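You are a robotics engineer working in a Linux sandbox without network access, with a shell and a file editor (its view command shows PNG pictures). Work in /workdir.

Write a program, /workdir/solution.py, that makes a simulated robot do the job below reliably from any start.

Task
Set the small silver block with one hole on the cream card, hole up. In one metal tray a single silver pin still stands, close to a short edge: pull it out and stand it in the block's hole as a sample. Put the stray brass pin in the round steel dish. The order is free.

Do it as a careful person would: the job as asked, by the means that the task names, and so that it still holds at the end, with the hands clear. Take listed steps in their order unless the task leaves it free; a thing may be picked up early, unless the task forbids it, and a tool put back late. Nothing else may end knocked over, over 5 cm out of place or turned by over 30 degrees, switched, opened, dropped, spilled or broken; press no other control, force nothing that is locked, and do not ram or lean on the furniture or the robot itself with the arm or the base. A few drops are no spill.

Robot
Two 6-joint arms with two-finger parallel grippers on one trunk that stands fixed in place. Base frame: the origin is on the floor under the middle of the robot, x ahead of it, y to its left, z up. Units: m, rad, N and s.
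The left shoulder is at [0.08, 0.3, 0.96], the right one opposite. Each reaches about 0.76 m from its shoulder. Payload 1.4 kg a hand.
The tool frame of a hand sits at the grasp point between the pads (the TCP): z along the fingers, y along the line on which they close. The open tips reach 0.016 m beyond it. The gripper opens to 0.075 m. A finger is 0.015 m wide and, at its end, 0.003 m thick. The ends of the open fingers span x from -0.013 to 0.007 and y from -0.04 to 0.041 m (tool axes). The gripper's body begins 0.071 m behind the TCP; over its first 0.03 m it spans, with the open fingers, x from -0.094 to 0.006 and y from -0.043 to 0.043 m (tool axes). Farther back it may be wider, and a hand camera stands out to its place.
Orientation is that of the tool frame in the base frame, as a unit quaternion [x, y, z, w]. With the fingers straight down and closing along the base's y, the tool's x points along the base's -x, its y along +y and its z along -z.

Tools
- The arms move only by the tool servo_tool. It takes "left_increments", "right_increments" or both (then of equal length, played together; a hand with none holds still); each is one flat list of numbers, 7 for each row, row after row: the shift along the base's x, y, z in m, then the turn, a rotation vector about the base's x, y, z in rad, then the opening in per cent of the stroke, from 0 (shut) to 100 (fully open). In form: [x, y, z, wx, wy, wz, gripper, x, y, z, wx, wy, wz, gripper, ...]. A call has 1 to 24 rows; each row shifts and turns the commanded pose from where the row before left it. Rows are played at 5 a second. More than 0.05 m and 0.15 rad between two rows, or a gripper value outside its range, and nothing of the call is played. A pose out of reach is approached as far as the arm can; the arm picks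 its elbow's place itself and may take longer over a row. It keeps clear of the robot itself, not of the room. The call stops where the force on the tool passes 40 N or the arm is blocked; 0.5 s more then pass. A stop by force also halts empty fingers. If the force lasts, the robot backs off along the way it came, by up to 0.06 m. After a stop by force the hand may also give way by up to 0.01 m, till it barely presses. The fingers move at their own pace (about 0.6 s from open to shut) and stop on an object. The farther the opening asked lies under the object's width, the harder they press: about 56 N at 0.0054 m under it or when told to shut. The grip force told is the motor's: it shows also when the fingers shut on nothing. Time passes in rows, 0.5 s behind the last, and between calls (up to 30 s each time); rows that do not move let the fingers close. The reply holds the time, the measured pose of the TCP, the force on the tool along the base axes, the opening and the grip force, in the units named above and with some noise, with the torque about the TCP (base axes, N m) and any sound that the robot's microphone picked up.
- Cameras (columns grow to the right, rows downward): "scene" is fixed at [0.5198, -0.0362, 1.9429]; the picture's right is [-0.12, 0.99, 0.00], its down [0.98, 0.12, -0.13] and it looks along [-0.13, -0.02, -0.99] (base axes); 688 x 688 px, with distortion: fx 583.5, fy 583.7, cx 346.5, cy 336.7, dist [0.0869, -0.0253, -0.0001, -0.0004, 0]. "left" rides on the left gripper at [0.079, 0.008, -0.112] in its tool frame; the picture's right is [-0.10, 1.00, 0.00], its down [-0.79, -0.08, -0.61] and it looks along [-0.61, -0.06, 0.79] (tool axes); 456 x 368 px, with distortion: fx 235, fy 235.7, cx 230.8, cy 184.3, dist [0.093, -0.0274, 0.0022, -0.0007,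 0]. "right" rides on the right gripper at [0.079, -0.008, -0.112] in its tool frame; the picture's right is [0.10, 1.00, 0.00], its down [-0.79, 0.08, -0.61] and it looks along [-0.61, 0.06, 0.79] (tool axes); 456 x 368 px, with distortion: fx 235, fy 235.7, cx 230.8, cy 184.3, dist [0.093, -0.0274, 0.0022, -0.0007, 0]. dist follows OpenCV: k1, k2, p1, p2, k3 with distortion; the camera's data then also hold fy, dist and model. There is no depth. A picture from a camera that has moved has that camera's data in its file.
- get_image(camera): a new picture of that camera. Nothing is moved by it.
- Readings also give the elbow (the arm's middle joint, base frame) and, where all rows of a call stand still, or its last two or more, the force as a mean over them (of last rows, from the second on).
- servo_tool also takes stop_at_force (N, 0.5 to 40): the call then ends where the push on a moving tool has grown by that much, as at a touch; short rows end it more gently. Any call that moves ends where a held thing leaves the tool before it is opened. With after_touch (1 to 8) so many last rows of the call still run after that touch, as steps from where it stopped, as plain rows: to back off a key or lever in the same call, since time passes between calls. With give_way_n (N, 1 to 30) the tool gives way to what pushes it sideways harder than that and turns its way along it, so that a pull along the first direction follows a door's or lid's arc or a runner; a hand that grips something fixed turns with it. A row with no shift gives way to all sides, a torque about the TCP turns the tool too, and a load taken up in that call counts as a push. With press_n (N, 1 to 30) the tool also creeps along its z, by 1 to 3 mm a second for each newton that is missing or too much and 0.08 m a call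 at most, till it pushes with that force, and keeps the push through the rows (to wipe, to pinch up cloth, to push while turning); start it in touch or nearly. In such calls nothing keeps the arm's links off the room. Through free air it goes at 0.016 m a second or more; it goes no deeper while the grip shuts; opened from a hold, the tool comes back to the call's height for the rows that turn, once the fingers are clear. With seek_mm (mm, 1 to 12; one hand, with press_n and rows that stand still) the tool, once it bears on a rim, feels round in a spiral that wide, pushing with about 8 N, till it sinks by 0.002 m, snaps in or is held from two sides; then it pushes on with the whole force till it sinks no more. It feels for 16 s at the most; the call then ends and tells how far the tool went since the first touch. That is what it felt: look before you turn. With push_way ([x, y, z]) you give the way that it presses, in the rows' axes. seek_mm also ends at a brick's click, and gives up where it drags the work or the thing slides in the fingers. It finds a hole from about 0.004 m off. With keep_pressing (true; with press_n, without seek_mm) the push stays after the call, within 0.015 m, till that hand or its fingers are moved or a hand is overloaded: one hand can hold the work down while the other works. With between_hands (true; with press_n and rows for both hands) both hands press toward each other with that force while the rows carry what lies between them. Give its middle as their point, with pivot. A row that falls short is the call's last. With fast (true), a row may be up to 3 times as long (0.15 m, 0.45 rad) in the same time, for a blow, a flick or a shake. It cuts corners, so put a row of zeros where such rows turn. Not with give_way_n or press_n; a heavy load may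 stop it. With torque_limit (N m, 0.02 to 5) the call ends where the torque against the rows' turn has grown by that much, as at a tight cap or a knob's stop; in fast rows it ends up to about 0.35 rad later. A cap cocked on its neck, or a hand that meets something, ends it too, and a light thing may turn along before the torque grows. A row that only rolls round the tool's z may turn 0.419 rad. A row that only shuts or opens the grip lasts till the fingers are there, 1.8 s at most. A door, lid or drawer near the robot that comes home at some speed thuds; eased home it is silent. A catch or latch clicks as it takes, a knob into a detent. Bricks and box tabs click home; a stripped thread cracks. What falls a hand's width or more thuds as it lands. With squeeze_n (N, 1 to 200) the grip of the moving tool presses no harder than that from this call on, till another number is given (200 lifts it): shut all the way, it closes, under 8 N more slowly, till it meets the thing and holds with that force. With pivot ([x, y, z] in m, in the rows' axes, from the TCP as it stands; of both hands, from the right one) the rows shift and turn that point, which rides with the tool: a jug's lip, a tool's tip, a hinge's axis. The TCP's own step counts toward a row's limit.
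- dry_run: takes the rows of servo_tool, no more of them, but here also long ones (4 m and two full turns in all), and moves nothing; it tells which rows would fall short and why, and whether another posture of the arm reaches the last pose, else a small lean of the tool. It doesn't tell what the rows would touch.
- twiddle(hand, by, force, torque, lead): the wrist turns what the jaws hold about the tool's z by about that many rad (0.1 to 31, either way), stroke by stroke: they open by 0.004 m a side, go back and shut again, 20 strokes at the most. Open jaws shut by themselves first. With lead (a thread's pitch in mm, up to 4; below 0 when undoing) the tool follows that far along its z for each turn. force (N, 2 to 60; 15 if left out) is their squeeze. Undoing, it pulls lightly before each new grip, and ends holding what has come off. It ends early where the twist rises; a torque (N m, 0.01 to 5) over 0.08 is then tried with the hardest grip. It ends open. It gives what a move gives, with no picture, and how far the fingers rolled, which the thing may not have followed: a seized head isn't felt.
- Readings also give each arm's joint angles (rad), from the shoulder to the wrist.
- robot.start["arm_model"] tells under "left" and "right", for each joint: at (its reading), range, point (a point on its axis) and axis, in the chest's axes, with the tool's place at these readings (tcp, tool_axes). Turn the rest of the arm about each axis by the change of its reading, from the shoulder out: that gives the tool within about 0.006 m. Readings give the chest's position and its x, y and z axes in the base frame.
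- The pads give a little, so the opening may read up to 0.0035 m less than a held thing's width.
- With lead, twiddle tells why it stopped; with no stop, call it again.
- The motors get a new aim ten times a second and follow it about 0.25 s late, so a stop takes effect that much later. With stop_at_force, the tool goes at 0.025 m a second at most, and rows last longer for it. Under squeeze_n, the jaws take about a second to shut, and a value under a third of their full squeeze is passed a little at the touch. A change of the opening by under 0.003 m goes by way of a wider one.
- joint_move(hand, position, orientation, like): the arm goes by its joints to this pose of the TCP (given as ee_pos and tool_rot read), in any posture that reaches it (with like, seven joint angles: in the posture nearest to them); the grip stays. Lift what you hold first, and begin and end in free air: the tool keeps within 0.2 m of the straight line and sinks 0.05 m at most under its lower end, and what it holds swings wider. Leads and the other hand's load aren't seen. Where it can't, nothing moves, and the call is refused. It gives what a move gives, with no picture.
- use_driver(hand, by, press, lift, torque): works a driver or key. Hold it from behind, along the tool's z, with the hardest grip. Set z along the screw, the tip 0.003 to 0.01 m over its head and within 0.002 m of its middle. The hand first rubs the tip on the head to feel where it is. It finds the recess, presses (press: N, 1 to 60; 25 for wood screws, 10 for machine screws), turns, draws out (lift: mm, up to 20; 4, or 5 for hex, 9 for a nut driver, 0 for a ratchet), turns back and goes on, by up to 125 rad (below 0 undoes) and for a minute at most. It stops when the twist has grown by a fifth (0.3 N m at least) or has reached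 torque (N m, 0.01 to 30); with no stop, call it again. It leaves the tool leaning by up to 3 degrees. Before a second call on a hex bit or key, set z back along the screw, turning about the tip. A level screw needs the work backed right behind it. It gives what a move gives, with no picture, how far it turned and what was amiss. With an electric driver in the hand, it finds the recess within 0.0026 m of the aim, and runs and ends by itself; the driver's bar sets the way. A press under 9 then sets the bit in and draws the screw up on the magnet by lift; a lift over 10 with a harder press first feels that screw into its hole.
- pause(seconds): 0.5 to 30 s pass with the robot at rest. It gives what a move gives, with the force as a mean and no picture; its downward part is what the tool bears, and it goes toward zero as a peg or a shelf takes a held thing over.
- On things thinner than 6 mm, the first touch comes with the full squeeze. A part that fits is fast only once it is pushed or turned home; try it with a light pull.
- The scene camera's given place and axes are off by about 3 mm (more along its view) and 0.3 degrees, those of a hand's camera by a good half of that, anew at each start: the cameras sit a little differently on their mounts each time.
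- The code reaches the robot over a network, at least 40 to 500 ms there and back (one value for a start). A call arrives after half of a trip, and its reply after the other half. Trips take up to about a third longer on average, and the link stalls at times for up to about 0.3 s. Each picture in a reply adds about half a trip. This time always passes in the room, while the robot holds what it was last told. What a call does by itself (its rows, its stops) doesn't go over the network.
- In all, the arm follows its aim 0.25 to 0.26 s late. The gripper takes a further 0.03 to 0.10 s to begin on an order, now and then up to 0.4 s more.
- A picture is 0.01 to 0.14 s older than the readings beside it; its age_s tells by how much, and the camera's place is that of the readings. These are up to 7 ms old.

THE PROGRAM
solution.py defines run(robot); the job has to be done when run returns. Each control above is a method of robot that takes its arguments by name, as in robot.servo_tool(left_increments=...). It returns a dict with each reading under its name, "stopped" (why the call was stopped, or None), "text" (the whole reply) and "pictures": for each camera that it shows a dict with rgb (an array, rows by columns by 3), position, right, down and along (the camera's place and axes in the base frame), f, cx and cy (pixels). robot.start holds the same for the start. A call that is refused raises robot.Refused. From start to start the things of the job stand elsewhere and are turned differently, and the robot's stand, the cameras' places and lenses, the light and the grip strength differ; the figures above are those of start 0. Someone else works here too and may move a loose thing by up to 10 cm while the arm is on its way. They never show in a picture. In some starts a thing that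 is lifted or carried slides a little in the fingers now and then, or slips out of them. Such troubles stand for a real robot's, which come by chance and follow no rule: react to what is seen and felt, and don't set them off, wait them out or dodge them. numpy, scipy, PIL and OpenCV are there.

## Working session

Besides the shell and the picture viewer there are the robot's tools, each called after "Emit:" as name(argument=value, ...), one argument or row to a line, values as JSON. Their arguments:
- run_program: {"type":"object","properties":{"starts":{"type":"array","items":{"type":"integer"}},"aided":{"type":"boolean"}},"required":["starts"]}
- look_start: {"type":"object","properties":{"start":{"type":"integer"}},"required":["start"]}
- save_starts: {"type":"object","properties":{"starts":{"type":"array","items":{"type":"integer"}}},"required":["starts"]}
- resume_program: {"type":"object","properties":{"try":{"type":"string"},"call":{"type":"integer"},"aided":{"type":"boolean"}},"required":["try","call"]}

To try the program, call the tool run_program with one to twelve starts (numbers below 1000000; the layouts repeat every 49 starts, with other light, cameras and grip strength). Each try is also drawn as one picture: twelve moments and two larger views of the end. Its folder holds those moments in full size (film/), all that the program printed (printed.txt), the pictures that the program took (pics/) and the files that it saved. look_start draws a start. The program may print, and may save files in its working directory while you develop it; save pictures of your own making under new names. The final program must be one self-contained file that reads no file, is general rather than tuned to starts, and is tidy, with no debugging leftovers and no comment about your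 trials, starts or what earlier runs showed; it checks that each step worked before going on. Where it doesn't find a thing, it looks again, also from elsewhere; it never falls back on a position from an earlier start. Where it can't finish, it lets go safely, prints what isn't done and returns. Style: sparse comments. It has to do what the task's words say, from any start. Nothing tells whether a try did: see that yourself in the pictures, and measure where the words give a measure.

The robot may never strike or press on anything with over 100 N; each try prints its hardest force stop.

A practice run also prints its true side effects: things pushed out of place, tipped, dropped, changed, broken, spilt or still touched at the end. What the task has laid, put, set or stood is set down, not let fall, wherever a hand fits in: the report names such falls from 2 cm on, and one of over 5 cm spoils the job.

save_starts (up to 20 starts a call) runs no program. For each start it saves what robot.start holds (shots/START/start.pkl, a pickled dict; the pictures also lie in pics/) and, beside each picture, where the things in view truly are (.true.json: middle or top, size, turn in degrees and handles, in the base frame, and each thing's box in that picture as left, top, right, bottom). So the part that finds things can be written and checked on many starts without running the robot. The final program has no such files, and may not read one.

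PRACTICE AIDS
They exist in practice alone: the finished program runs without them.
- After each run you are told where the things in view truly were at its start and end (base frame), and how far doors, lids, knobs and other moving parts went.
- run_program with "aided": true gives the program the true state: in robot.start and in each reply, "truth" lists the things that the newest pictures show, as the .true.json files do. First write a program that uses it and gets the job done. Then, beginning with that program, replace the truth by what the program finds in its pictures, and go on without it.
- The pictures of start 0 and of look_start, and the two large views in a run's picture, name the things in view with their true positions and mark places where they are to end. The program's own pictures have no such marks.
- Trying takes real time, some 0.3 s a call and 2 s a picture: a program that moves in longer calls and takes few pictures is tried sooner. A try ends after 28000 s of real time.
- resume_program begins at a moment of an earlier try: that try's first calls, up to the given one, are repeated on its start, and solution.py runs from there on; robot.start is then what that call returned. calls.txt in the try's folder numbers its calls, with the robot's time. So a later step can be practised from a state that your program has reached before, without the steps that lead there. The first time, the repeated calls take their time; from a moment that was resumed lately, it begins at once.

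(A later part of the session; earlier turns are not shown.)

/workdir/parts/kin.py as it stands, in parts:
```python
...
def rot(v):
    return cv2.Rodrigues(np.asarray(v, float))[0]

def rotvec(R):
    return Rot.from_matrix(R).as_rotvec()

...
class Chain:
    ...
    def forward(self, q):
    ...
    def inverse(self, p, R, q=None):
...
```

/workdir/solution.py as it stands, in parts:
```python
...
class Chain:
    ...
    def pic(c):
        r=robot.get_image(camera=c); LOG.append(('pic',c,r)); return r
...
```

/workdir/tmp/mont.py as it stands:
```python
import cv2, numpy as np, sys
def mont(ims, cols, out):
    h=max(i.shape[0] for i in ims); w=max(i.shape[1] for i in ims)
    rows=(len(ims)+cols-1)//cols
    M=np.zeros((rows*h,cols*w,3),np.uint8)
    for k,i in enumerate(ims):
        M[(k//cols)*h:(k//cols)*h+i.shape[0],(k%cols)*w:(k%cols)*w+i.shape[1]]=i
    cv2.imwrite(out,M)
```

View /workdir/tmp/m.png

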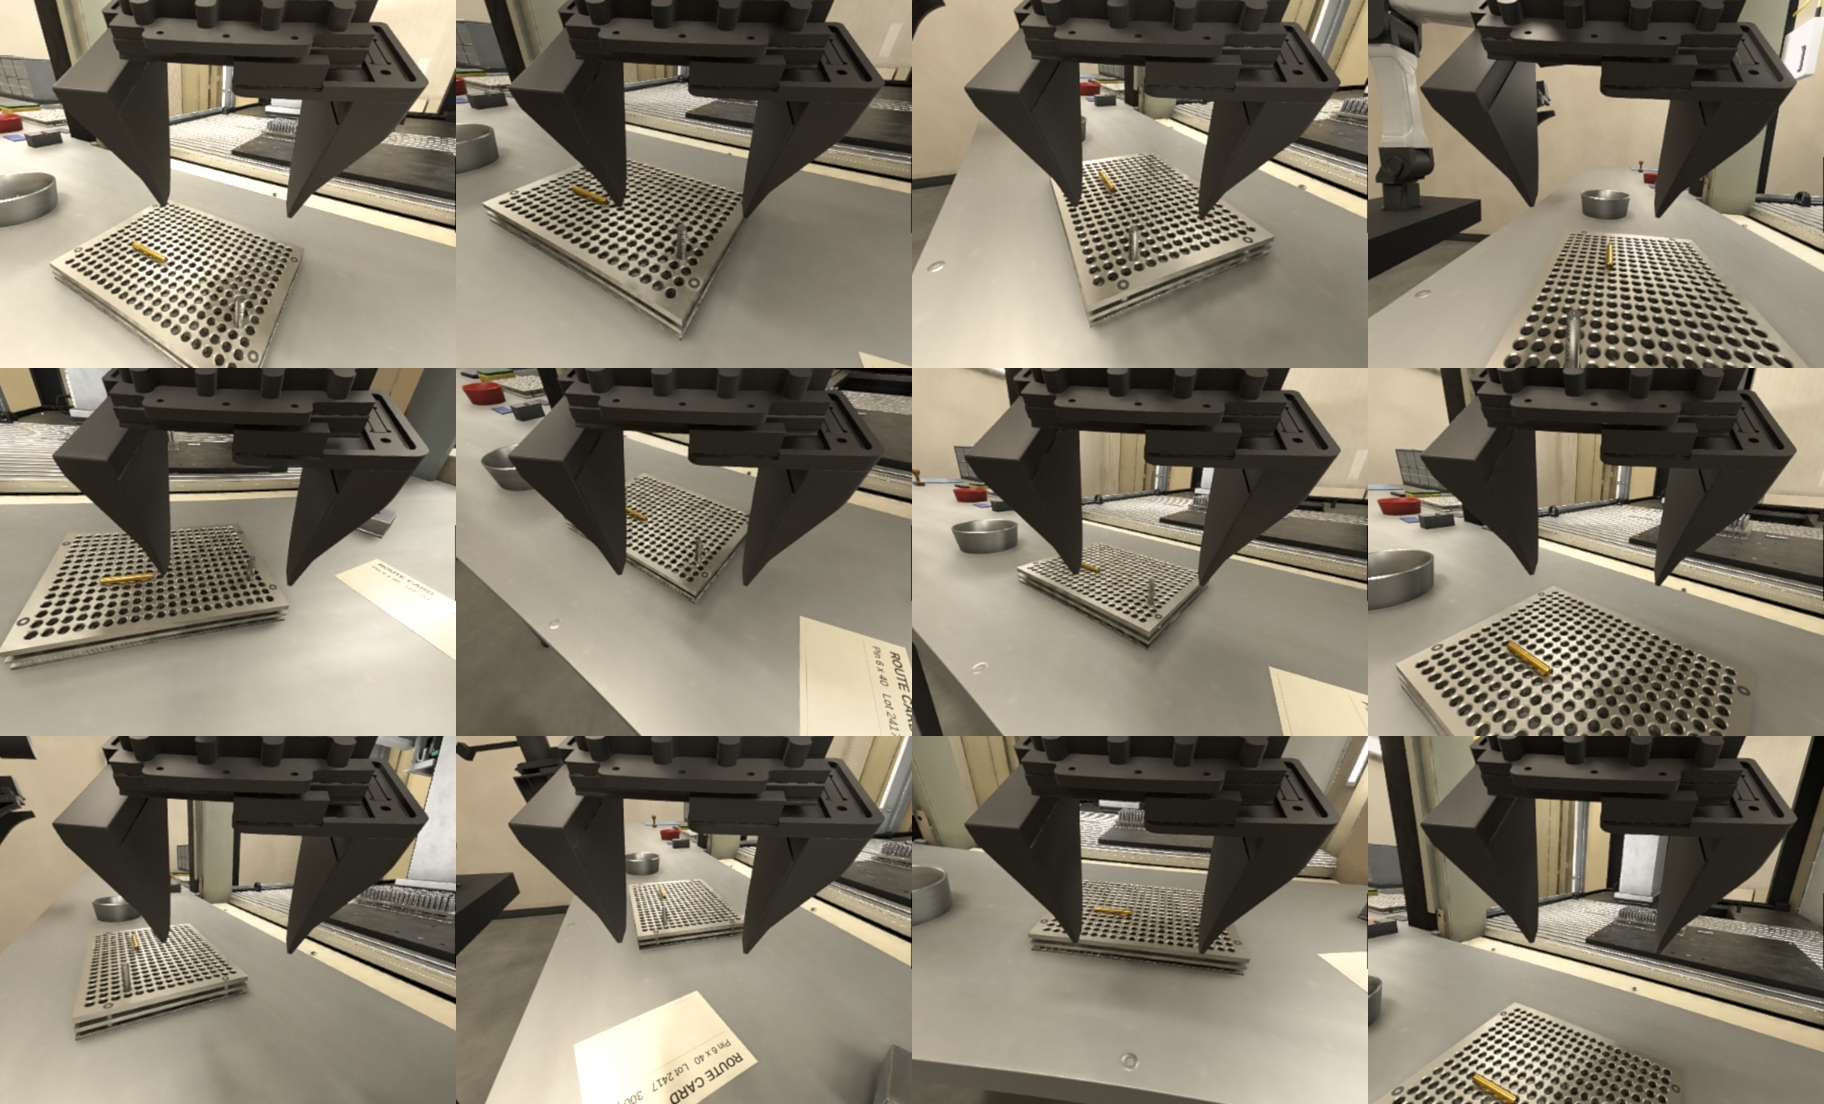

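View /workdir/tmp/z.png

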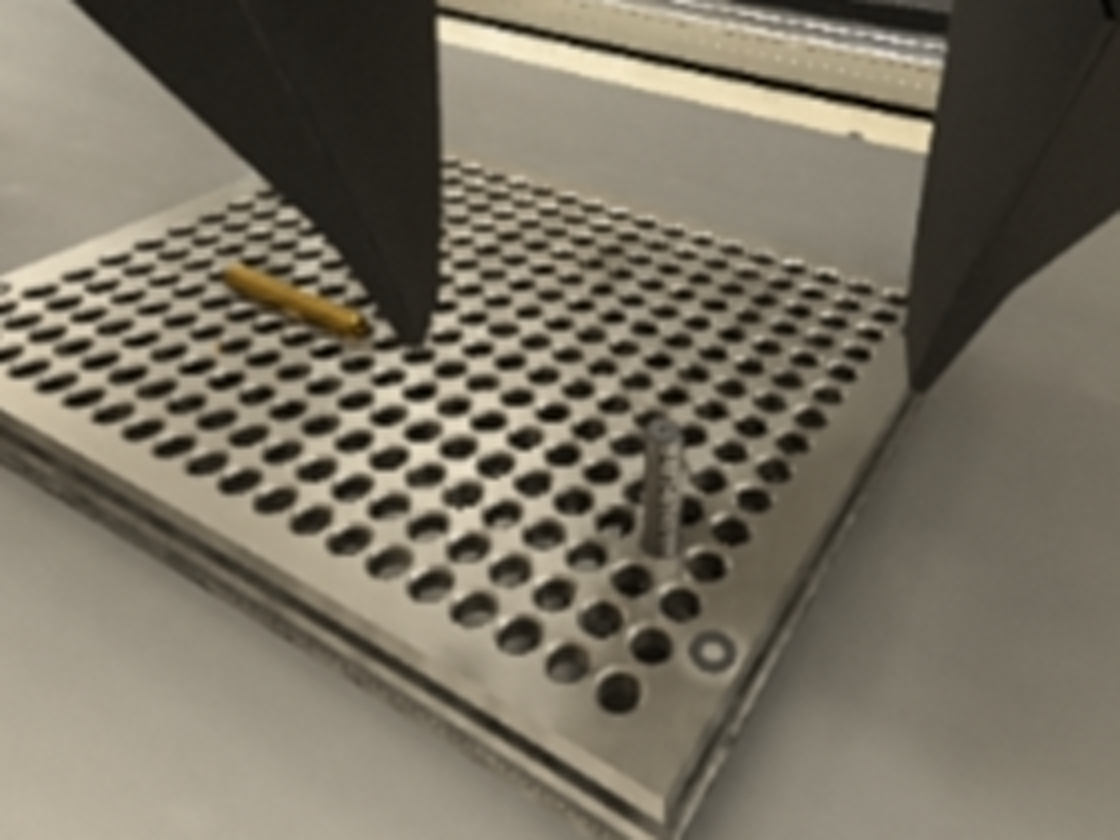

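```bash
cd /workdir; cat > tmp/v0.py <<'E'
import sys; sys.path[:0]=['/workdir/parts','/workdir/tmp']
from kin import *
from scipy.spatial import cKDTree
from scipy.optimize import least_squares
from scipy import ndimage
PITCH=0.0087; GRID=(15,20); TRAY_Z=0.919
class View:
    def __init__(s,pic):
        s.rgb=np.asarray(pic['rgb']); s.p=np.array(pic['position'],float)
        s.R=Rot.from_matrix(np.array([pic['right'],pic['down'],pic['along']]).T).as_matrix()
        s.K=np.array([[pic['f'],0,pic['cx']],[0,pic.get('fy',pic['f']),pic['cy']],[0,0,1.]]); s.dist=np.array(pic.get('dist',np.zeros(5)),float)
        s.log=np.log(s.rgb.astype(np.float32).mean(2)+12)
    def project(s,P):
        c=(np.asarray(P)-s.p)@s.R; z=np.maximum(c[...,2],1e-3); x,y=c[...,0]/z,c[...,1]/z
        k1,k2,p1,p2,k3=s.dist; r=np.minimum(x*x+y*y,2.0); g=1+r*(k1+r*(k2+r*k3))
        xc,yc=np.clip(x,-2,2),np.clip(y,-2,2)
        u=x*g+2*p1*xc*yc+p2*(r+2*xc*xc); v=y*g+p1*(r+2*yc*yc)+2*p2*xc*yc
        return np.stack([u*s.K[0,0]+s.K[0,2],v*s.K[1,1]+s.K[1,2]],-1)
    def plan(s,c,half,z,res,img=None):
        n=int(half/res); a=np.arange(-n,n+1)*res
        P=np.stack(np.broadcast_arrays(c[0]+a[:,None],c[1]+a[None,:],z),-1)
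        uv=s.project(P).astype(np.float32)
        ok=(uv>1).all(-1)&(uv[...,0]<s.rgb.shape[1]-3)&(uv[...,1]<s.rgb.shape[0]-3)
        return cv2.remap(s.log if img is None else img,uv[...,0],uv[...,1],cv2.INTER_CUBIC,borderMode=cv2.BORDER_REPLICATE),ok,P
def blur(a,s): return cv2.GaussianBlur(a,(0,0),s)
def holes(v,c,half=0.2,res=0.0006):
    im,ok,P=v.plan(c,half,TRAY_Z,res)
    d=blur(im,0.0035/res)-blur(im,0.0018/res)
    pk=(d==cv2.dilate(d,np.ones((7,7))))&(d>0.04)&(cv2.erode(ok.astype(np.uint8),np.ones((13,13)))>0)
    pk[[0,-1]]=False; pk[:,[0,-1]]=False
    i,j=np.nonzero(pk)
    di=.5*(d[i-1,j]-d[i+1,j])/(d[i-1,j]-2*d[i,j]+d[i+1,j]-1e-9); dj=.5*(d[i,j-1]-d[i,j+1])/(d[i,j-1]-2*d[i,j]+d[i,j+1]-1e-9)
    return P[i,j,:2]+res*np.c_[di,dj]
def app(H,g):
    q=np.c_[g,np.ones(len(g))]@H.T; return q[:,:2]/q[:,2:]
def lattice(pts,yaw):
    tree=cKDTree(pts); ax=rot([0,0,yaw])[:2,:2].T*PITCH
    ring=np.array([(i,j) for i in(-1,0,1) for j in(-1,0,1)])
    e=[(pts[tree.query(pts+a)[1]]-pts[tree.query(pts-a)[1]])/2 for a in ax]
    bad=sum(tree.query(pts+i*e[0]+j*e[1])[0] for i,j in ring)+sum((np.linalg.norm(e[k]-ax[k],axis=1)>0.35*PITCH) for k in(0,1))
    best=None
    for s in np.argsort(bad)[:4]:
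        H=np.array([[*(e[0][s]),0],[*(e[1][s]),0],[*pts[s],1]]).T
        for r in (1,2,3,4,6,8,11,15,20,20):
            g=np.mgrid[-r:r+1,-r:r+1].reshape(2,-1).T
            d,k=tree.query(app(H,g)); m=d<0.17*PITCH
            if m.sum()<7: break
            if r<3: H[:2]=np.linalg.lstsq(np.c_[g[m],np.ones(m.sum())],pts[k[m]],rcond=None)[0].T
            else: H=cv2.findHomography(g[m].astype(float),pts[k[m]])[0]
        if best is None or m.sum()>len(best[0]): best=(g[m],pts[k[m]],H)
    return best
def traypose(v,c):
    pts=holes(v,c); g,xy,H=lattice(pts,0)
    occ=np.zeros((81,81)); occ[g[:,0]+40,g[:,1]+40]=1
    sc=cv2.matchTemplate(occ.astype(np.float32),np.ones(GRID,np.float32),cv2.TM_CCORR)
    o=np.stack(np.indices(sc.shape),-1).reshape(-1,2)-40
    sc=sc.ravel()-np.linalg.norm(app(H,o+(np.array(GRID)-1)/2)-c[:2],axis=1)*50
    o=o[sc.argmax()]; g=g-o; m=((g>=0)&(g<GRID)).all(1); g=g[m]; xy=xy[m]
    uv=v.project(np.c_[xy,np.full(len(xy),TRAY_Z)])
    X=np.c_[(g-(np.array(GRID)-1)/2)*PITCH+c[:2],np.full(len(g),TRAY_Z)]
    p0,R0=v.p.copy(),v.R.copy()
    def f(x):
        v.p=p0+x[:3]; v.R=rot(x[3:])@R0; return (v.project(X)-uv).ravel()
    r=least_squares(f,np.zeros(6),loss='soft_l1',f_scale=0.3,x_scale=[.01]*3+[.05]*3); f(r.x)
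    return r.x,len(g),np.sqrt(np.mean(r.fun**2)),g,uv,np.sort(sc)[-1]-np.sort(sc)[-2]
E
cat > tmp/cal.py <<'E'
from v0 import *
import pickle
np.set_printoptions(precision=1,suppress=True,linewidth=200)
out={}
for s in (0,3,7):
    S,L=pickle.load(open(f'runs/005_start{s}/log.pkl','rb'))
    T={t['name']:t for t in S['truth']}; c=np.array(T['outfeed pin tray']['centre'])
    for h in('right','left'):
        C=Chain(S,h); v0=View(S['pictures'][h]); Rm=C.R.T@v0.R; tm=C.R.T@(v0.p-C.tcp)
        M=[(L[i],L[i+1]) for i in range(len(L)-1) if L[i][0]=='move' and L[i][1]==h and L[i+1][0]=='pic']
        print(s,h); out[s,h]=[]
        for n,(m,p) in enumerate(M):
            v=View(p[2]['pictures'][h]); R0=v.R@Rm.T; p0=v.p-R0@tm
            try: x,k,rms,g,uv,mg=traypose(v,c)
            except Exception as e: print('fail',e); continue
            R1=v.R@Rm.T; p1=v.p-R1@tm; q=C.inverse(p0,R0,m[2])
            fine=h=='right' and n>=len(M)-26
            out[s,h].append((q,p0,R0,p1,R1,k,mg,fine,m[2]))
            if not fine or s==0: print(n,k,'%.2f %.0f'%(rms,mg),'dtcp',(p1-p0)*1e3,'rot',np.degrees(x[3:]),'rot tool',np.degrees(R0.T@x[3:]), (p1*1e3) if fine else np.degrees(q).round())
pickle.dump(out,open('tmp/cal.pkl','wb'))
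E
python3 tmp/cal.py
```

```text
0 right
0 291 0.29 13 dtcp [-1.7 -3.9 -7.5] rot [-0.7  1.9  0.7] rot tool [-0.5  2.  -0.5] [24. 39. 44. 68. 90. -0.]
1 260 0.27 10 dtcp [-2.3 -2.4 -7. ] rot [-0.5  1.9  0.8] rot tool [-0.7  1.9 -0.6] [22. 39. 55. 61. 89. -2.]
2 272 0.24 12 dtcp [-2.7 -2.4 -6.1] rot [-0.5  1.9  0.6] rot tool [-1.5  1.3 -0. ] [ 20.  43.  47.  69.  75. -37.]
3 253 0.23 0 dtcp [-2.4 -2.2 -5.3] rot [-0.5  1.8  0.5] rot tool [-1.7  0.5  0.9] [ 17.  48.  38.  77.  48. -66.]
4 273 0.23 14 dtcp [-0.6 -5.4 -6.3] rot [-0.7  2.   0.5] rot tool [ 1.1  1.7 -1. ] [ 31.  44.  42.  81. 106.  49.]
5 247 0.16 6 dtcp [-2.8 -2.  -5. ] rot [-0.4  1.8  0.6] rot tool [-0.6  1.7 -0.5] [22. 37. 51. 82. 89. -7.]
6 255 0.20 7 dtcp [-2.  -1.4 -7.6] rot [-0.7  1.8  0.8] rot tool [-0.8  1.9 -0.5] [21. 11. 92. 43. 85. -8.]
7 235 0.38 6 dtcp [-1.1 -5.4 -9. ] rot [-1.1  2.   0.7] rot tool [-0.5  2.3 -0.6] [27. 48. 36. 61. 88. -2.]
8 235 0.16 7 dtcp [-2.9 -0.4 -6.6] rot [0.2 1.9 0.6] rot tool [-1.8  0.8  0.6] [  6.  46.  39.  71.  60. -47.]
9 196 0.16 3 dtcp [-2.8  1.3 -4.1] rot [0.6 1.8 0.6] rot tool [-2.   0.1  0.3] [  1.  37.  52.  82.  66. -67.]
10 229 0.27 4 dtcp [-0.5 -6.2 -6.8] rot [-1.1  2.1  0.9] rot tool [ 0.6  2.1 -1.2] [ 37.  31.  67.  63. 104.  34.]
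11 161 0.32 0 dtcp [-2.5 -1.8 -9.7] rot [-1.3  1.8  0.9] rot tool [-0.1  2.1 -1.1] [26. 40. 37. 62. 94.  5.]
12 253 0.28 9 dtcp [-2.4 -2.4 -7.1] rot [-0.4  1.9  0.8] rot tool [-0.7  1.9 -0.6] [ 515.  -115.1  963.3]
13 256 0.26 9 dtcp [-2.6 -2.3 -6.9] rot [-0.5  1.9  0.9] rot tool [-0.7  1.9 -0.6] [ 516.1 -114.8  965.5]
14 259 0.25 9 dtcp [-2.4 -2.5 -7.1] rot [-0.5  1.9  0.8] rot tool [-0.7  1.9 -0.6] [ 516.1 -114.8  965.6]
15 258 0.25 9 dtcp [-2.2 -3.  -7. ] rot [-0.5  1.9  0.8] rot tool [-0.7  1.9 -0.6] [ 516.2 -114.8  965.6]
16 261 0.27 10 dtcp [-1.8 -3.7 -6.7] rot [-0.4  1.9  0.7] rot tool [-0.7  1.9 -0.5] [ 515.7 -115.   970.3]
17 262 0.27 9 dtcp [-1.5 -4.5 -6.7] rot [-0.4  1.9  0.6] rot tool [-0.7  1.9 -0.4] [ 515.5 -114.8  970.4]
18 263 0.27 10 dtcp [-1.4 -4.5 -6.7] rot [-0.4  1.9  0.6] rot tool [-0.7  1.9 -0.4] [ 515.8 -114.3  971. ]
19 262 0.27 10 dtcp [-1.7 -4.6 -6.6] rot [-0.4  1.9  0.6] rot tool [-0.7  1.9 -0.4] [ 515.4 -113.1  972.1]
20 263 0.29 11 dtcp [-1.8 -4.2 -6.8] rot [-0.4  1.9  0.7] rot tool [-0.7  1.9 -0.4] [ 516.7 -112.5  971.6]
21 265 0.29 10 dtcp [-1.9 -3.8 -6.7] rot [-0.4  1.9  0.7] rot tool [-0.7  1.9 -0.5] [ 516.6 -112.5  971.5]
22 262 0.27 10 dtcp [-2.1 -3.1 -6.7] rot [-0.4  1.9  0.7] rot tool [-0.7  1.9 -0.5] [ 516.3 -112.6  971.5]
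23 261 0.27 10 dtcp [-2.2 -2.7 -6.7] rot [-0.4  1.9  0.8] rot tool [-0.7  1.9 -0.6] [ 516.5 -112.6  972.2]
24 264 0.26 10 dtcp [-2.4 -2.4 -6.7] rot [-0.5  1.9  0.9] rot tool [-0.7  2.  -0.6] [ 517.6 -112.3  970.9]
25 263 0.26 10 dtcp [-2.5 -2.4 -7.1] rot [-0.5  1.9  0.8] rot tool [-0.7  1.9 -0.6] [ 518.2 -113.3  970.7]
26 262 0.26 10 dtcp [-2.5 -2.5 -7.2] rot [-0.4  2.   0.9] rot tool [-0.8  1.9 -0.6] [ 518.2 -114.   970.8]
27 261 0.27 9 dtcp [-2.5 -2.3 -7. ] rot [-0.4  1.9  0.9] rot tool [-0.7  1.9 -0.6] [ 518.6 -114.9  970.8]
28 259 0.24 10 dtcp [-2.2 -2.4 -7.3] rot [-0.4  1.9  0.9] rot tool [-0.7  1.9 -0.6] [ 518.7 -115.   968.1]
29 256 0.24 10 dtcp [-2.5 -2.1 -7.2] rot [-0.4  1.9  0.8] rot tool [-0.7  1.9 -0.6] [ 519.  -116.   968.2]
30 257 0.26 9 dtcp [-2.7 -2.4 -7.2] rot [-0.4  1.9  0.8] rot tool [-0.7  1.9 -0.6] [ 519.1 -116.3  968.2]
31 257 0.25 10 dtcp [-2.7 -2.4 -7.3] rot [-0.4  1.9  0.8] rot tool [-0.7  1.9 -0.6] [ 519.1 -116.3  968.2]
32 257 0.25 10 dtcp [-2.3 -3.  -7.2] rot [-0.4  1.9  0.8] rot tool [-0.8  1.9 -0.5] [ 518.9 -116.5  967.9]
33 256 0.27 9 dtcp [-2.  -3.2 -7.2] rot [-0.4  2.   0.8] rot tool [-0.8  2.  -0.5] [ 518.4 -116.8  966.9]
34 257 0.27 10 dtcp [-1.7 -3.8 -7.1] rot [-0.4  1.9  0.7] rot tool [-0.7  1.9 -0.4] [ 518.1 -116.8  966.4]
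35 258 0.25 10 dtcp [-1.7 -4.1 -7. ] rot [-0.4  1.9  0.6] rot tool [-0.7  1.9 -0.4] [ 518.1 -116.8  966.5]
36 259 0.26 10 dtcp [-1.6 -4.5 -6.8] rot [-0.3  1.9  0.7] rot tool [-0.7  1.9 -0.4] [ 517.5 -116.7  969.4]
37 259 0.24 10 dtcp [-1.6 -4.4 -6.8] rot [-0.3  1.9  0.7] rot tool [-0.7  1.9 -0.4] [ 517.5 -116.7  969.5]
0 left
0 286 0.26 12 dtcp [-3.8  2.2 -4.1] rot [-1.2  1.1  0.1] rot tool [ 1.3  0.5 -1. ] [33. 46. 33. 66. 94.  7.]
1 273 0.25 11 dtcp [-4.4  0.8 -3.2] rot [-1.3  1.   0.2] rot tool [ 1.3  0.4 -0.9] [31. 48. 40. 64. 93.  6.]
2 274 0.22 11 dtcp [-4.3  1.2 -3.1] rot [-1.2  0.9  0.4] rot tool [ 1.  -0.6 -1.1] [ 28.  48.  41.  64.  74. -28.]
3 244 0.23 0 dtcp [-3.7  2.6 -1.8] rot [-1.1  1.2  0.4] rot tool [ 0.4 -1.1 -1.2] [ 25.  53.  33.  67.  45. -54.]
4 284 0.24 12 dtcp [-2.2  1.3 -6.7] rot [-1.4  1.3  0.6] rot tool [ 0.4  1.8 -1. ] [ 44.  49.  37.  75. 124.  58.]
5 247 0.20 6 dtcp [-4.4 -0.2 -3.6] rot [-1.3  0.9  0.7] rot tool [ 1.4  0.1 -1.1] [32. 42. 44. 78. 91.  2.]
6 269 0.20 6 dtcp [-4.2  0.1 -3.4] rot [-1.3  1.  -0.1] rot tool [ 1.4  0.2 -0.9] [32. 20. 82. 44. 91.  2.]
7 220 0.26 4 dtcp [-3.   3.4 -5.2] rot [-1.   1.1 -0.3] rot tool [ 1.2  0.5 -0.8] [35. 48. 39. 48. 93.  4.]
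8 237 0.24 4 dtcp [-4.2  2.1 -1.7] rot [-1.5  1.   0.5] rot tool [ 0.9 -0.8 -1.4] [ 15.  47.  41.  61.  63. -37.]
9 191 0.18 3 dtcp [-3.7 -0.2 -0.5] rot [-1.7  0.6  1. ] rot tool [ 0.6 -1.4 -1.3] [ 12.  38.  51.  78.  69. -55.]
10 255 0.22 4 dtcp [-3.5  0.9 -4.3] rot [-1.2  1.5  0.6] rot tool [ 0.9  1.5 -1.1] [ 45.  49.  34.  78. 107.  42.]
11 108 0.22 0 dtcp [-3.8  0.8 -5.9] rot [-1.1  1.2 -0.7] rot tool [ 1.4  0.7 -0.6] [ 35.  43.  39.  51. 102.  10.]
3 right
0 266 0.18 8 dtcp [-1.1 -2.3 -4.2] rot [-3.  -1.   3.9] rot tool [-0.7  0.4 -5. ] [34. 45. 42. 46. 96.  6.]
1 275 0.28 10 dtcp [-1.5 -1.5 -2.6] rot [-2.3 -0.7  4.3] rot tool [-0.7  0.4 -4.9] [32. 52. 36. 54. 94.  6.]
2 261 0.28 9 dtcp [ 0.2 -1.2 -2. ] rot [-1.2 -2.1  4. ] rot tool [-0.7  0.  -4.6] [ 27.  55.  32.  58.  70. -26.]
3 249 0.17 7 dtcp [-0.1 -2.1 -2.5] rot [-1.4 -0.5  4.3] rot tool [-0.6  0.2 -4.5] [32. 45. 40. 69. 91.  2.]
4 253 0.16 5 dtcp [-0.  -2.3 -2.3] rot [-2.  -0.8  4.1] rot tool [-0.5  0.3 -4.6] [32. 32. 64. 50. 91.  2.]
5 249 0.16 7 dtcp [ 0.4 -1.1 -1.1] rot [-1.  -2.6  3.6] rot tool [-1.  -0.5 -4.4] [ 15.  52.  33.  54.  58. -32.]
6 165 0.20 7 dtcp [1.2 2.1 0.1] rot [ 0.1 -2.3  4. ] rot tool [-0.5 -0.8 -4.5] [ 12.  46.  39.  75.  62. -53.]
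7 224 0.28 4 dtcp [-1.4 -2.5 -5.1] rot [-3.2  0.7  4.1] rot tool [-0.2  0.8 -5.2] [ 48.  48.  40.  62. 118.  40.]
3 left
0 290 0.21 12 dtcp [ 1.4  3.7 -6.1] rot [-0.5  2.4 -0.7] rot tool [ 1.6  2.  -0.2] [19. 45. 34. 68. 87. -5.]
1 258 0.24 9 dtcp [ 0.2  1.1 -4.9] rot [-0.8  2.4 -0.8] rot tool [ 1.9  1.9 -0. ] [18. 50. 36. 69. 87. -6.]
2 241 0.28 6 dtcp [-0.3 -0.3 -4.8] rot [-1.1  1.9 -0.4] rot tool [ 2.1  0.  -0.8] [ 14.  49.  39.  69.  68. -41.]
3 266 0.23 14 dtcp [ 1.8  6.  -5.8] rot [-0.7  3.  -0.3] rot tool [-0.2  3.1  0.4] [ 26.  48.  36.  80. 107.  43.]
4 243 0.20 5 dtcp [ 1.  -0.2 -4.3] rot [-1.1  2.2 -0.2] rot tool [ 2.1  1.3 -0.2] [ 17.  43.  42.  83.  87. -12.]
5 242 0.22 5 dtcp [ 1.2 -0.2 -5.5] rot [-0.7  2.1 -1.1] rot tool [ 2.   1.5 -0.1] [ 15.  18.  84.  44.  82. -12.]
6 229 0.23 5 dtcp [ 2.   4.8 -7.4] rot [ 0.   2.4 -1.1] rot tool [1.6 2.1 0. ] [22. 45. 44. 50. 85. -6.]
7 176 0.28 3 dtcp [-1.2 -1.4 -1.7] rot [-1.6  1.5 -0.2] rot tool [ 1.5 -0.6 -1.5] [ -1.  49.  38.  62.  48. -48.]
8 73 0.29 1 dtcp [ 0.3 -4.8  0.7] rot [-2.2  1.3  0.5] rot tool [ 1.2 -1.7 -1.6] [ -7.  45.  42.  84.  51. -73.]
9 230 0.23 3 dtcp [ 2.2  5.7 -6.2] rot [-0.3  3.  -0.6] rot tool [0.5 2.9 0.4] [ 31.  35.  61.  63. 102.  28.]
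10 110 0.22 0 dtcp [ 0.8  1.3 -7.8] rot [ 0.2  2.5 -1.4] rot tool [1.5 2.4 0.5] [21. 40. 41. 53. 91.  1.]
7 right
0 286 0.27 12 dtcp [-0.4  0.7 -0.2] rot [-2.4 -1.3  2.3] rot tool [ 1.1 -0.2 -3.4] [38. 45. 35. 69. 97. 11.]
1 260 0.26 8 dtcp [-1.2  2.6  0.4] rot [-2.1 -1.3  2.7] rot tool [ 1.1 -0.3 -3.5] [36. 46. 43. 67. 95. 10.]
2 271 0.24 12 dtcp [0.4 2.2 0.3] rot [-1.7 -1.7  2.6] rot tool [ 1.   0.6 -3.4] [ 34.  48.  39.  69.  80. -24.]
3 248 0.26 2 dtcp [  1.5 -15.5  -1. ] rot [-1.4 -2.4  2.2] rot tool [ 0.4  1.3 -3.2] [ 32.  50.  35.  69.  56. -50.]
4 287 0.22 13 dtcp [-0.3  1.9 -0.3] rot [-2.7 -0.   2.2] rot tool [ 0.6 -1.  -3.3] [ 50.  48.  38.  79. 126.  65.]
5 252 0.17 7 dtcp [-0.5  2.6  0.1] rot [-1.6 -1.1  3. ] rot tool [ 1.2 -0.2 -3.3] [38. 40. 46. 81. 92.  7.]
6 272 0.19 11 dtcp [-0.5  0.3 -0.4] rot [-2.5 -1.5  2.1] rot tool [ 1.2 -0.1 -3.3] [39. 16. 87. 43. 95.  7.]
7 202 0.28 2 dtcp [ 0.  -0.3 -0.9] rot [-2.8 -1.5  1.8] rot tool [ 1.2  0.1 -3.5] [41. 49. 36. 54. 97.  8.]
8 252 0.18 8 dtcp [ 0.1  1.9 -0.1] rot [-1.9 -1.7  2.2] rot tool [ 0.7  0.8 -3.2] [ 21.  41.  48.  62.  69. -33.]
9 233 0.14 2 dtcp [0.1 3.  1.1] rot [-1.4 -1.6  2.7] rot tool [ 0.6  0.8 -3.3] [ 17.  28.  67.  70.  70. -50.]
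10 252 0.22 6 dtcp [ 0.7  1.3 -0.2] rot [-2.3 -0.8  2.6] rot tool [ 0.9 -0.7 -3.3] [ 51.  48.  37.  79. 109.  48.]
11 130 0.23 0 dtcp [-3.3  2.9 -1.9] rot [-3.  -1.2  2. ] rot tool [ 0.9 -0.1 -3.7] [ 40.  44.  36.  58. 105.  15.]
7 left
0 283 0.24 11 dtcp [-0.8 10.2 -7.5] rot [ 1.4  4.5 -1.3] rot tool [1.  4.7 1. ] [23. 37. 45. 77. 89. -1.]
1 240 0.26 7 dtcp [-1.1  7.5 -8.7] rot [ 1.2  4.5 -1.8] rot tool [1.4 4.6 1.3] [21. 27. 75. 54. 89. -4.]
2 263 0.19 9 dtcp [-1.1  5.8 -7.3] rot [ 0.7  4.  -1.5] rot tool [3.5 2.7 0.1] [ 19.  29.  70.  61.  74. -39.]
3 279 0.37 10 dtcp [-0.4  9.9 -6.4] rot [ 0.6  3.9 -1.1] rot tool [ 3.9  0.6 -0.8] [ 21.  42.  45.  81.  66. -66.]
4 255 0.26 13 dtcp [ 0.3 12.5 -4.6] rot [ 1.4  5.2 -1.3] rot tool [-2.7  4.4  2. ] [ 28.  33.  60.  78. 101.  47.]
5 251 0.16 6 dtcp [-0.1  6.6 -2.9] rot [ 0.7  4.3 -1.4] rot tool [1.6 4.1 1.3] [21. 30. 62. 83. 90. -9.]
6 235 0.21 6 dtcp [  0.2   6.1 -12.4] rot [ 1.2  4.2 -1.8] rot tool [1.8 4.2 0.9] [ 19.   1. 103.  42.  84.  -9.]
7 253 0.29 7 dtcp [  1.4  11.4 -12.3] rot [ 2.1  4.2 -1.6] rot tool [1.2 4.7 1.1] [27. 30. 66. 49. 88. -3.]
8 254 0.18 8 dtcp [-2.1  0.  -7.7] rot [-0.5  4.  -1.2] rot tool [ 3.8  1.5 -1.2] [  4.  33.  59.  66.  62. -51.]
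9 185 0.20 3 dtcp [-1.5 -3.3 -4.7] rot [-1.5  3.8 -0.9] rot tool [ 4.1 -0.1 -0.9] [ -2.  26.  69.  78.  66. -71.]
10 240 0.18 3 dtcp [ 2.2 15.3 -8.5] rot [ 2.6  4.7 -1.5] rot tool [-1.7  4.7  2.4] [ 37.  18.  84.  58. 104.  34.]
11 242 0.31 7 dtcp [ -3.1   8.5 -13.6] rot [ 2.1  4.8 -1.7] rot tool [0.5 5.2 1.6] [24. 39. 36. 74. 92.  4.]
```

```bash
cd /workdir; cat > tmp/cal2.py <<'E'
from v0 import *
import pickle
np.set_printoptions(precision=2,suppress=True,linewidth=200)
out=pickle.load(open('tmp/cal.pkl','rb'))
for (s,h),D in out.items():
    S=pickle.load(open(f'shots/{s}/start.pkl','rb')); C=Chain(S,h)
    D=[d for d in D if d[6]>2.5 and not d[7]]
    def res(x,D):
        r=[]
        for q,p0,R0,p1,R1,*_ in D:
            p,R,_=C.forward(q+x[:6]); p=p+R@x[6:9]+x[12:15]; R=R@rot(x[9:12])
            r.append(np.r_[(p1-p)*1e3,np.degrees(rotvec(R1@R.T))])
        return np.array(r)
    for name,sb,st in(('nobase',0.0003,0.002),('base',0.02,0.002),('tool',0.0003,0.02)):
        sig=np.r_[np.radians([1,1,1,2.5,2.5,2.5]),[st]*3,np.radians([.25]*3),[sb]*3]
        def fit(D): return least_squares(lambda x:np.r_[(res(x*sig,D)/[.7,.7,.7,.15,.15,.15]).ravel(),x],np.zeros(15)).x*sig
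        x=fit(D); r=res(x,D)
        print(s,h,name,'dq',np.degrees(x[:6]),'mount',x[6:9]*1e3,'base',x[12:]*1e3,'rms',np.sqrt((r**2).mean(0)),'max from 2:',np.abs(res(fit(D[:2]),D)).max(0)[:3].round(1))
E
python3 tmp/cal2.py
```

```text
0 right nobase dq [-0.41  0.64  0.13  1.33 -0.56 -0.94] mount [-2.49  0.14  0.8 ] base [ 0.18  0.03 -0.02] rms [0.64 0.9  0.54 0.1  0.15 0.08] max from 2: [2.3 2.  1.2]
0 right base dq [-0.21 -0.11 -0.29  2.51 -0.57 -0.75] mount [-1.46  0.74 -0.27] base [ 5.88 -0.05 -7.65] rms [0.45 0.73 0.47 0.11 0.14 0.08] max from 2: [1.7 1.9 1.2]
0 right tool dq [-0.41  0.63  0.16  1.32 -0.56 -0.94] mount [-2.6   0.16  0.78] base [ 0.16  0.02 -0.03] rms [0.64 0.9  0.54 0.11 0.15 0.08] max from 2: [4.5 3.6 1.3]
0 left nobase dq [-0.6  -0.35  0.58  0.05 -1.89  0.55] mount [ 2.8  -0.32  1.91] base [-0.36  0.15 -0.23] rms [0.51 1.07 0.96 0.13 0.12 0.14] max from 2: [1.7 1.9 1.8]
0 left base dq [-0.74  0.05 -0.6   0.71 -1.88  0.43] mount [-0.22 -0.28 -0.99] base [-2.9  -0.17 -6.58] rms [0.5  0.59 0.86 0.08 0.12 0.15] max from 2: [1.3 1.6 2.1]
0 left tool dq [-0.6  -0.33  0.37  0.22 -1.89  0.54] mount [ 3.26 -0.37  2.63] base [-0.31  0.12 -0.2 ] rms [0.53 1.09 0.94 0.12 0.12 0.14] max from 2: [3.1 2.1 1.8]
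3 right nobase dq [-0.11  0.1   0.41  0.1  -1.05 -4.79] mount [-0.6   0.39 -0.71] base [-0.03 -0.01 -0.04] rms [0.51 0.67 0.93 0.12 0.1  0.16] max from 2: [1.7 2.  2.2]
3 right base dq [-0.11 -0.1  -0.15  0.83 -1.05 -4.79] mount [-0.86  0.27 -1.78] base [ 1.45  1.02 -5.03] rms [0.43 0.6  0.95 0.12 0.1  0.16] max from 2: [1.3 1.3 2.4]
3 right tool dq [-0.11  0.08  0.54 -0.01 -1.04 -4.8 ] mount [-0.88  0.42 -1.08] base [-0.04 -0.02 -0.05] rms [0.5  0.66 0.93 0.12 0.1  0.16] max from 2: [1.6 3.2 2.1]
3 left nobase dq [-0.97  0.67 -0.04  1.4  -2.22 -0.84] mount [-5.39  0.3   1.57] base [ 0.24 -0.09  0.03] rms [0.53 1.12 0.68 0.08 0.12 0.18] max from 2: [2.2 2.5 1.4]
3 left base dq [-0.99 -0.3  -0.32  2.69 -2.23 -0.86] mount [-4.16 -0.17  0.43] base [ 6.48 -2.01 -8.53] rms [0.46 0.86 0.57 0.09 0.12 0.18] max from 2: [2.5 2.6 2.3]
3 left tool dq [-0.97  0.63  0.05  1.36 -2.21 -0.84] mount [-5.7   0.31  1.5 ] base [ 0.19 -0.08  0.01] rms [0.53 1.12 0.69 0.08 0.12 0.18] max from 2: [5.2 2.4 1.4]
7 right nobase dq [ 0.5   0.1   0.25 -0.25  1.1  -2.84] mount [-1.09  2.37 -1.3 ] base [0.06 0.12 0.03] rms [0.67 0.72 0.68 0.08 0.09 0.07] max from 2: [2.3 1.8 1.8]
7 right base dq [ 0.15 -0.33  0.22  0.24  1.11 -3.15] mount [-0.06  1.65 -0.87] base [ 0.05  4.99 -2.39] rms [0.5  0.71 0.67 0.07 0.1  0.07] max from 2: [1.8 1.4 1.5]
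7 right tool dq [ 0.49  0.1   0.34 -0.32  1.1  -2.88] mount [-1.3   2.53 -1.71] base [0.04 0.09 0.  ] rms [0.68 0.7  0.68 0.08 0.09 0.07] max from 2: [3.4 1.8 1.7]
7 left nobase dq [-1.11  2.2  -1.35  3.9  -1.36 -2.3 ] mount [-5.96  2.   -1.5 ] base [ 1.34 -0.17  0.01] rms [1.75 2.62 2.   0.15 0.22 0.14] max from 2: [4.1 6.4 6.2]
7 left base dq [-0.19 -0.84 -0.83  6.45 -1.43 -1.44] mount [-1.6  -0.75 -2.18] base [ 22.42   1.76 -16.66] rms [0.74 1.11 0.75 0.14 0.17 0.13] max from 2: [3.  3.3 2.5]
7 left tool dq [-1.1   2.18 -1.19  3.77 -1.36 -2.27] mount [-6.33  2.12 -2.07] base [ 1.26 -0.15 -0.05] rms [1.76 2.63 2.   0.14 0.22 0.14] max from 2: [10.5 21.4  5. ]
```

```bash
cd /workdir; cat > tmp/f.py <<'E'
from v0 import *
from mont import *
import pickle
np.set_printoptions(precision=3,suppress=True,linewidth=200)
ims=[]
for s in range(0,12):
    S=pickle.load(open(f'shots/{s}/start.pkl','rb'))
    for h in('right',):
        C=Chain(S,h); v=View(S['pictures'][h]); Rm=C.R.T@v.R; tm=C.R.T@(v.p-C.tcp)
        print(s,h,tm*1e3,Rm[:,2],Rm[:,0],v.K[0,0],v.K[:2,2],v.dist[:2],v.rgb.shape)
        v.p,v.R=tm,Rm
        im=v.rgb[...,::-1].copy()
        im=cv2.resize(im,None,fx=2,fy=2,interpolation=cv2.INTER_CUBIC)
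        for y in(-.0375,.0375):
            for x,z in((.007,.016),(0,.016),(-.013,.016),(0,0)):
                u=v.project([x,y,z])*2+.5; cv2.circle(im,(int(round(u[0])),int(round(u[1]))),1,(0,0,255),-1)
        ims.append(im[250:470,260:700])
mont(ims,3,'tmp/m.png')
E
python3 tmp/f.py
```

```text
0 right [  78.428   -7.421 -112.562] [-0.609  0.06   0.791] [ 0.097  0.995 -0.002] 235.0 [230.8 184.3] [ 0.093 -0.027] (368, 456, 3)
1 right [  79.865   -8.268 -112.184] [-0.608  0.06   0.792] [ 0.097  0.995 -0.001] 235.0 [230.8 184.3] [ 0.093 -0.027] (368, 456, 3)
2 right [  78.663   -8.176 -112.757] [-0.609  0.06   0.791] [ 0.097  0.995 -0.001] 235.0 [230.8 184.3] [ 0.093 -0.027] (368, 456, 3)
3 right [  79.464   -7.695 -112.776] [-0.609  0.059  0.791] [ 0.097  0.995 -0.   ] 235.0 [230.8 184.3] [ 0.093 -0.027] (368, 456, 3)
4 right [  78.377   -7.026 -112.545] [-0.61  0.06  0.79] [ 0.098  0.995 -0.   ] 235.0 [230.8 184.3] [ 0.093 -0.027] (368, 456, 3)
5 right [  79.577   -7.135 -112.865] [-0.609  0.06   0.791] [ 0.098  0.995 -0.   ] 235.0 [230.8 184.3] [ 0.093 -0.027] (368, 456, 3)
6 right [  79.477   -8.419 -112.947] [-0.61   0.059  0.79 ] [0.097 0.995 0.   ] 235.0 [230.8 184.3] [ 0.093 -0.027] (368, 456, 3)
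7 right [  79.177   -8.447 -112.473] [-0.611  0.06   0.79 ] [ 0.097  0.995 -0.001] 235.0 [230.8 184.3] [ 0.093 -0.027] (368, 456, 3)
8 right [  78.135   -7.246 -112.952] [-0.61   0.059  0.79 ] [0.097 0.995 0.   ] 235.0 [230.8 184.3] [ 0.093 -0.027] (368, 456, 3)
9 right [  79.579   -8.364 -112.604] [-0.609  0.06   0.791] [ 0.098  0.995 -0.   ] 235.0 [230.8 184.3] [ 0.093 -0.027] (368, 456, 3)
10 right [  78.34    -8.257 -112.516] [-0.61   0.059  0.79 ] [ 0.096  0.995 -0.   ] 235.0 [230.8 184.3] [ 0.093 -0.027] (368, 456, 3)
11 right [  78.613   -8.729 -112.45 ] [-0.61   0.058  0.791] [0.096 0.995 0.001] 235.0 [230.8 184.3] [ 0.093 -0.027] (368, 456, 3)
```

View /workdir/tmp/m.png

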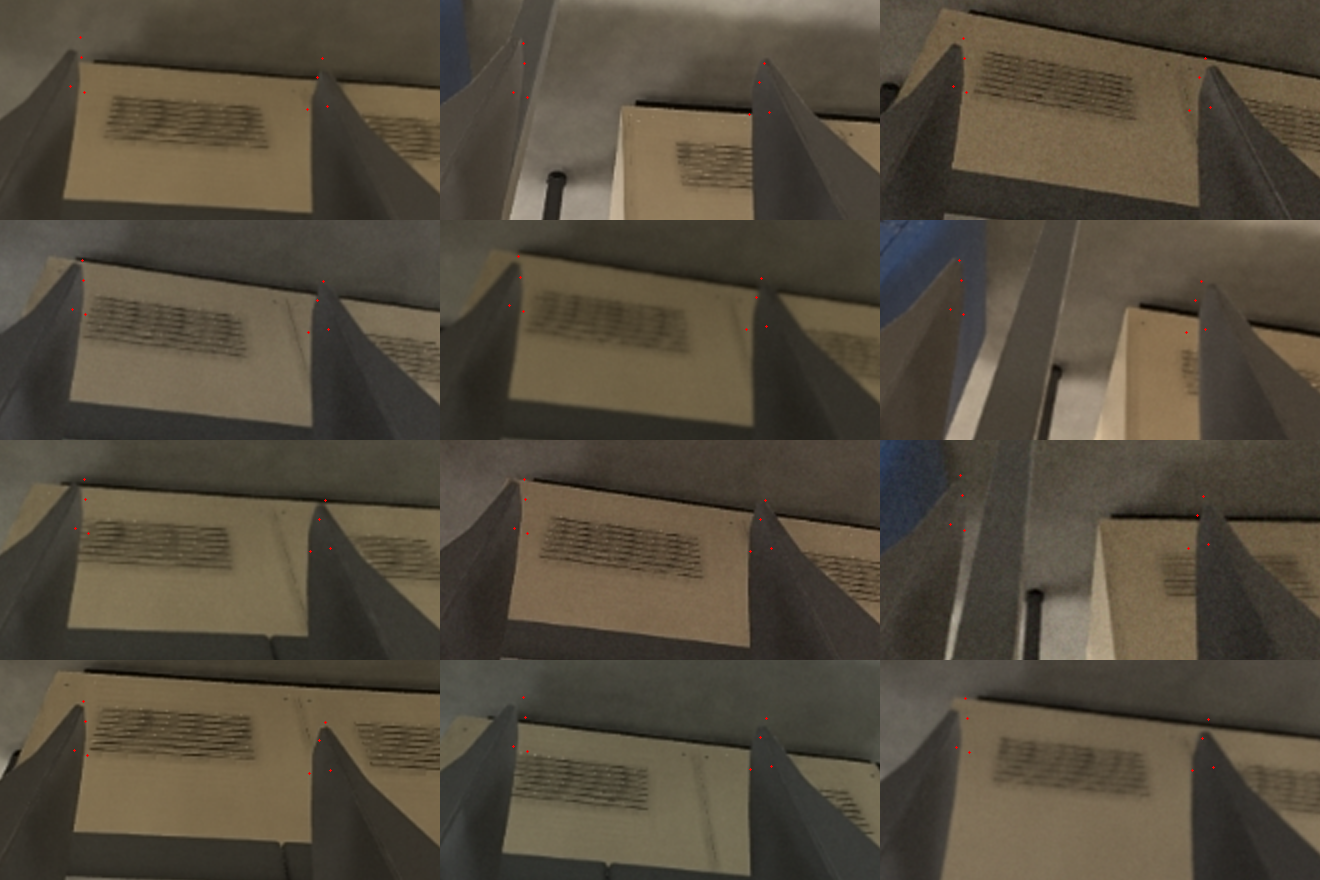

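```bash
cd /workdir; cat > tmp/f2.py <<'E'
from v0 import *
from mont import *
import pickle
np.set_printoptions(precision=2,suppress=True,linewidth=200)
ims=[]
for s in (0,3,7):
    S,L=pickle.load(open(f'runs/005_start{s}/log.pkl','rb'))
    for h in('right','left'):
        C=Chain(S,h); v0=View(S['pictures'][h]); Rm=C.R.T@v0.R; tm=C.R.T@(v0.p-C.tcp)
        M=[(L[i],L[i+1]) for i in range(len(L)-1) if L[i][0]=='move' and L[i][1]==h and L[i+1][0]=='pic']
        E=[];F=[]
        for m,p in M[:12]:
            v=View(p[2]['pictures'][h]); R0=v.R@Rm.T; p0=v.p-R0@tm
            E.append((p0-m[3][h+'_ee_pos'])*1e3); F.append((C.forward(np.array(m[3][h+'_joint angles'])[C.used])[0]-m[3][h+'_ee_pos'])*1e3)
        print(s,h,np.mean(E,0),np.std(E,0),np.mean(F,0),np.std(F,0))
        mx=np.max([p[2]['pictures'][h]['rgb'] for m,p in M[:3]],0)
        if s==0: ims.append(cv2.resize(mx[120:,:,::-1],None,fx=2,fy=2))
mont(ims,2,'tmp/m.png')
E
python3 tmp/f2.py
```

```text
0 right [ 0.54 -0.03 -0.14] [0.33 0.21 0.17] [0.08 0.15 0.05] [0.17 0.28 0.33]
0 left [ 0.02  0.4  -0.36] [0.17 0.41 0.38] [ 0.09  0.21 -0.13] [0.26 0.31 0.28]
3 right [-0.13  0.29  0.23] [0.24 0.32 0.15] [-0.29  0.16 -0.09] [0.32 0.36 0.4 ]
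3 left [-0.47 -0.15  0.23] [0.32 0.19 0.18] [-0.31 -0.07 -0.09] [0.19 0.28 0.29]
7 right [-0.48 -0.08  0.16] [0.32 0.19 0.14] [0.06 0.11 0.28] [0.19 0.23 0.19]
7 left [-0.2  -0.14  0.15] [0.16 0.23 0.48] [-0.07  0.12  0.07] [0.21 0.2  0.36]
```

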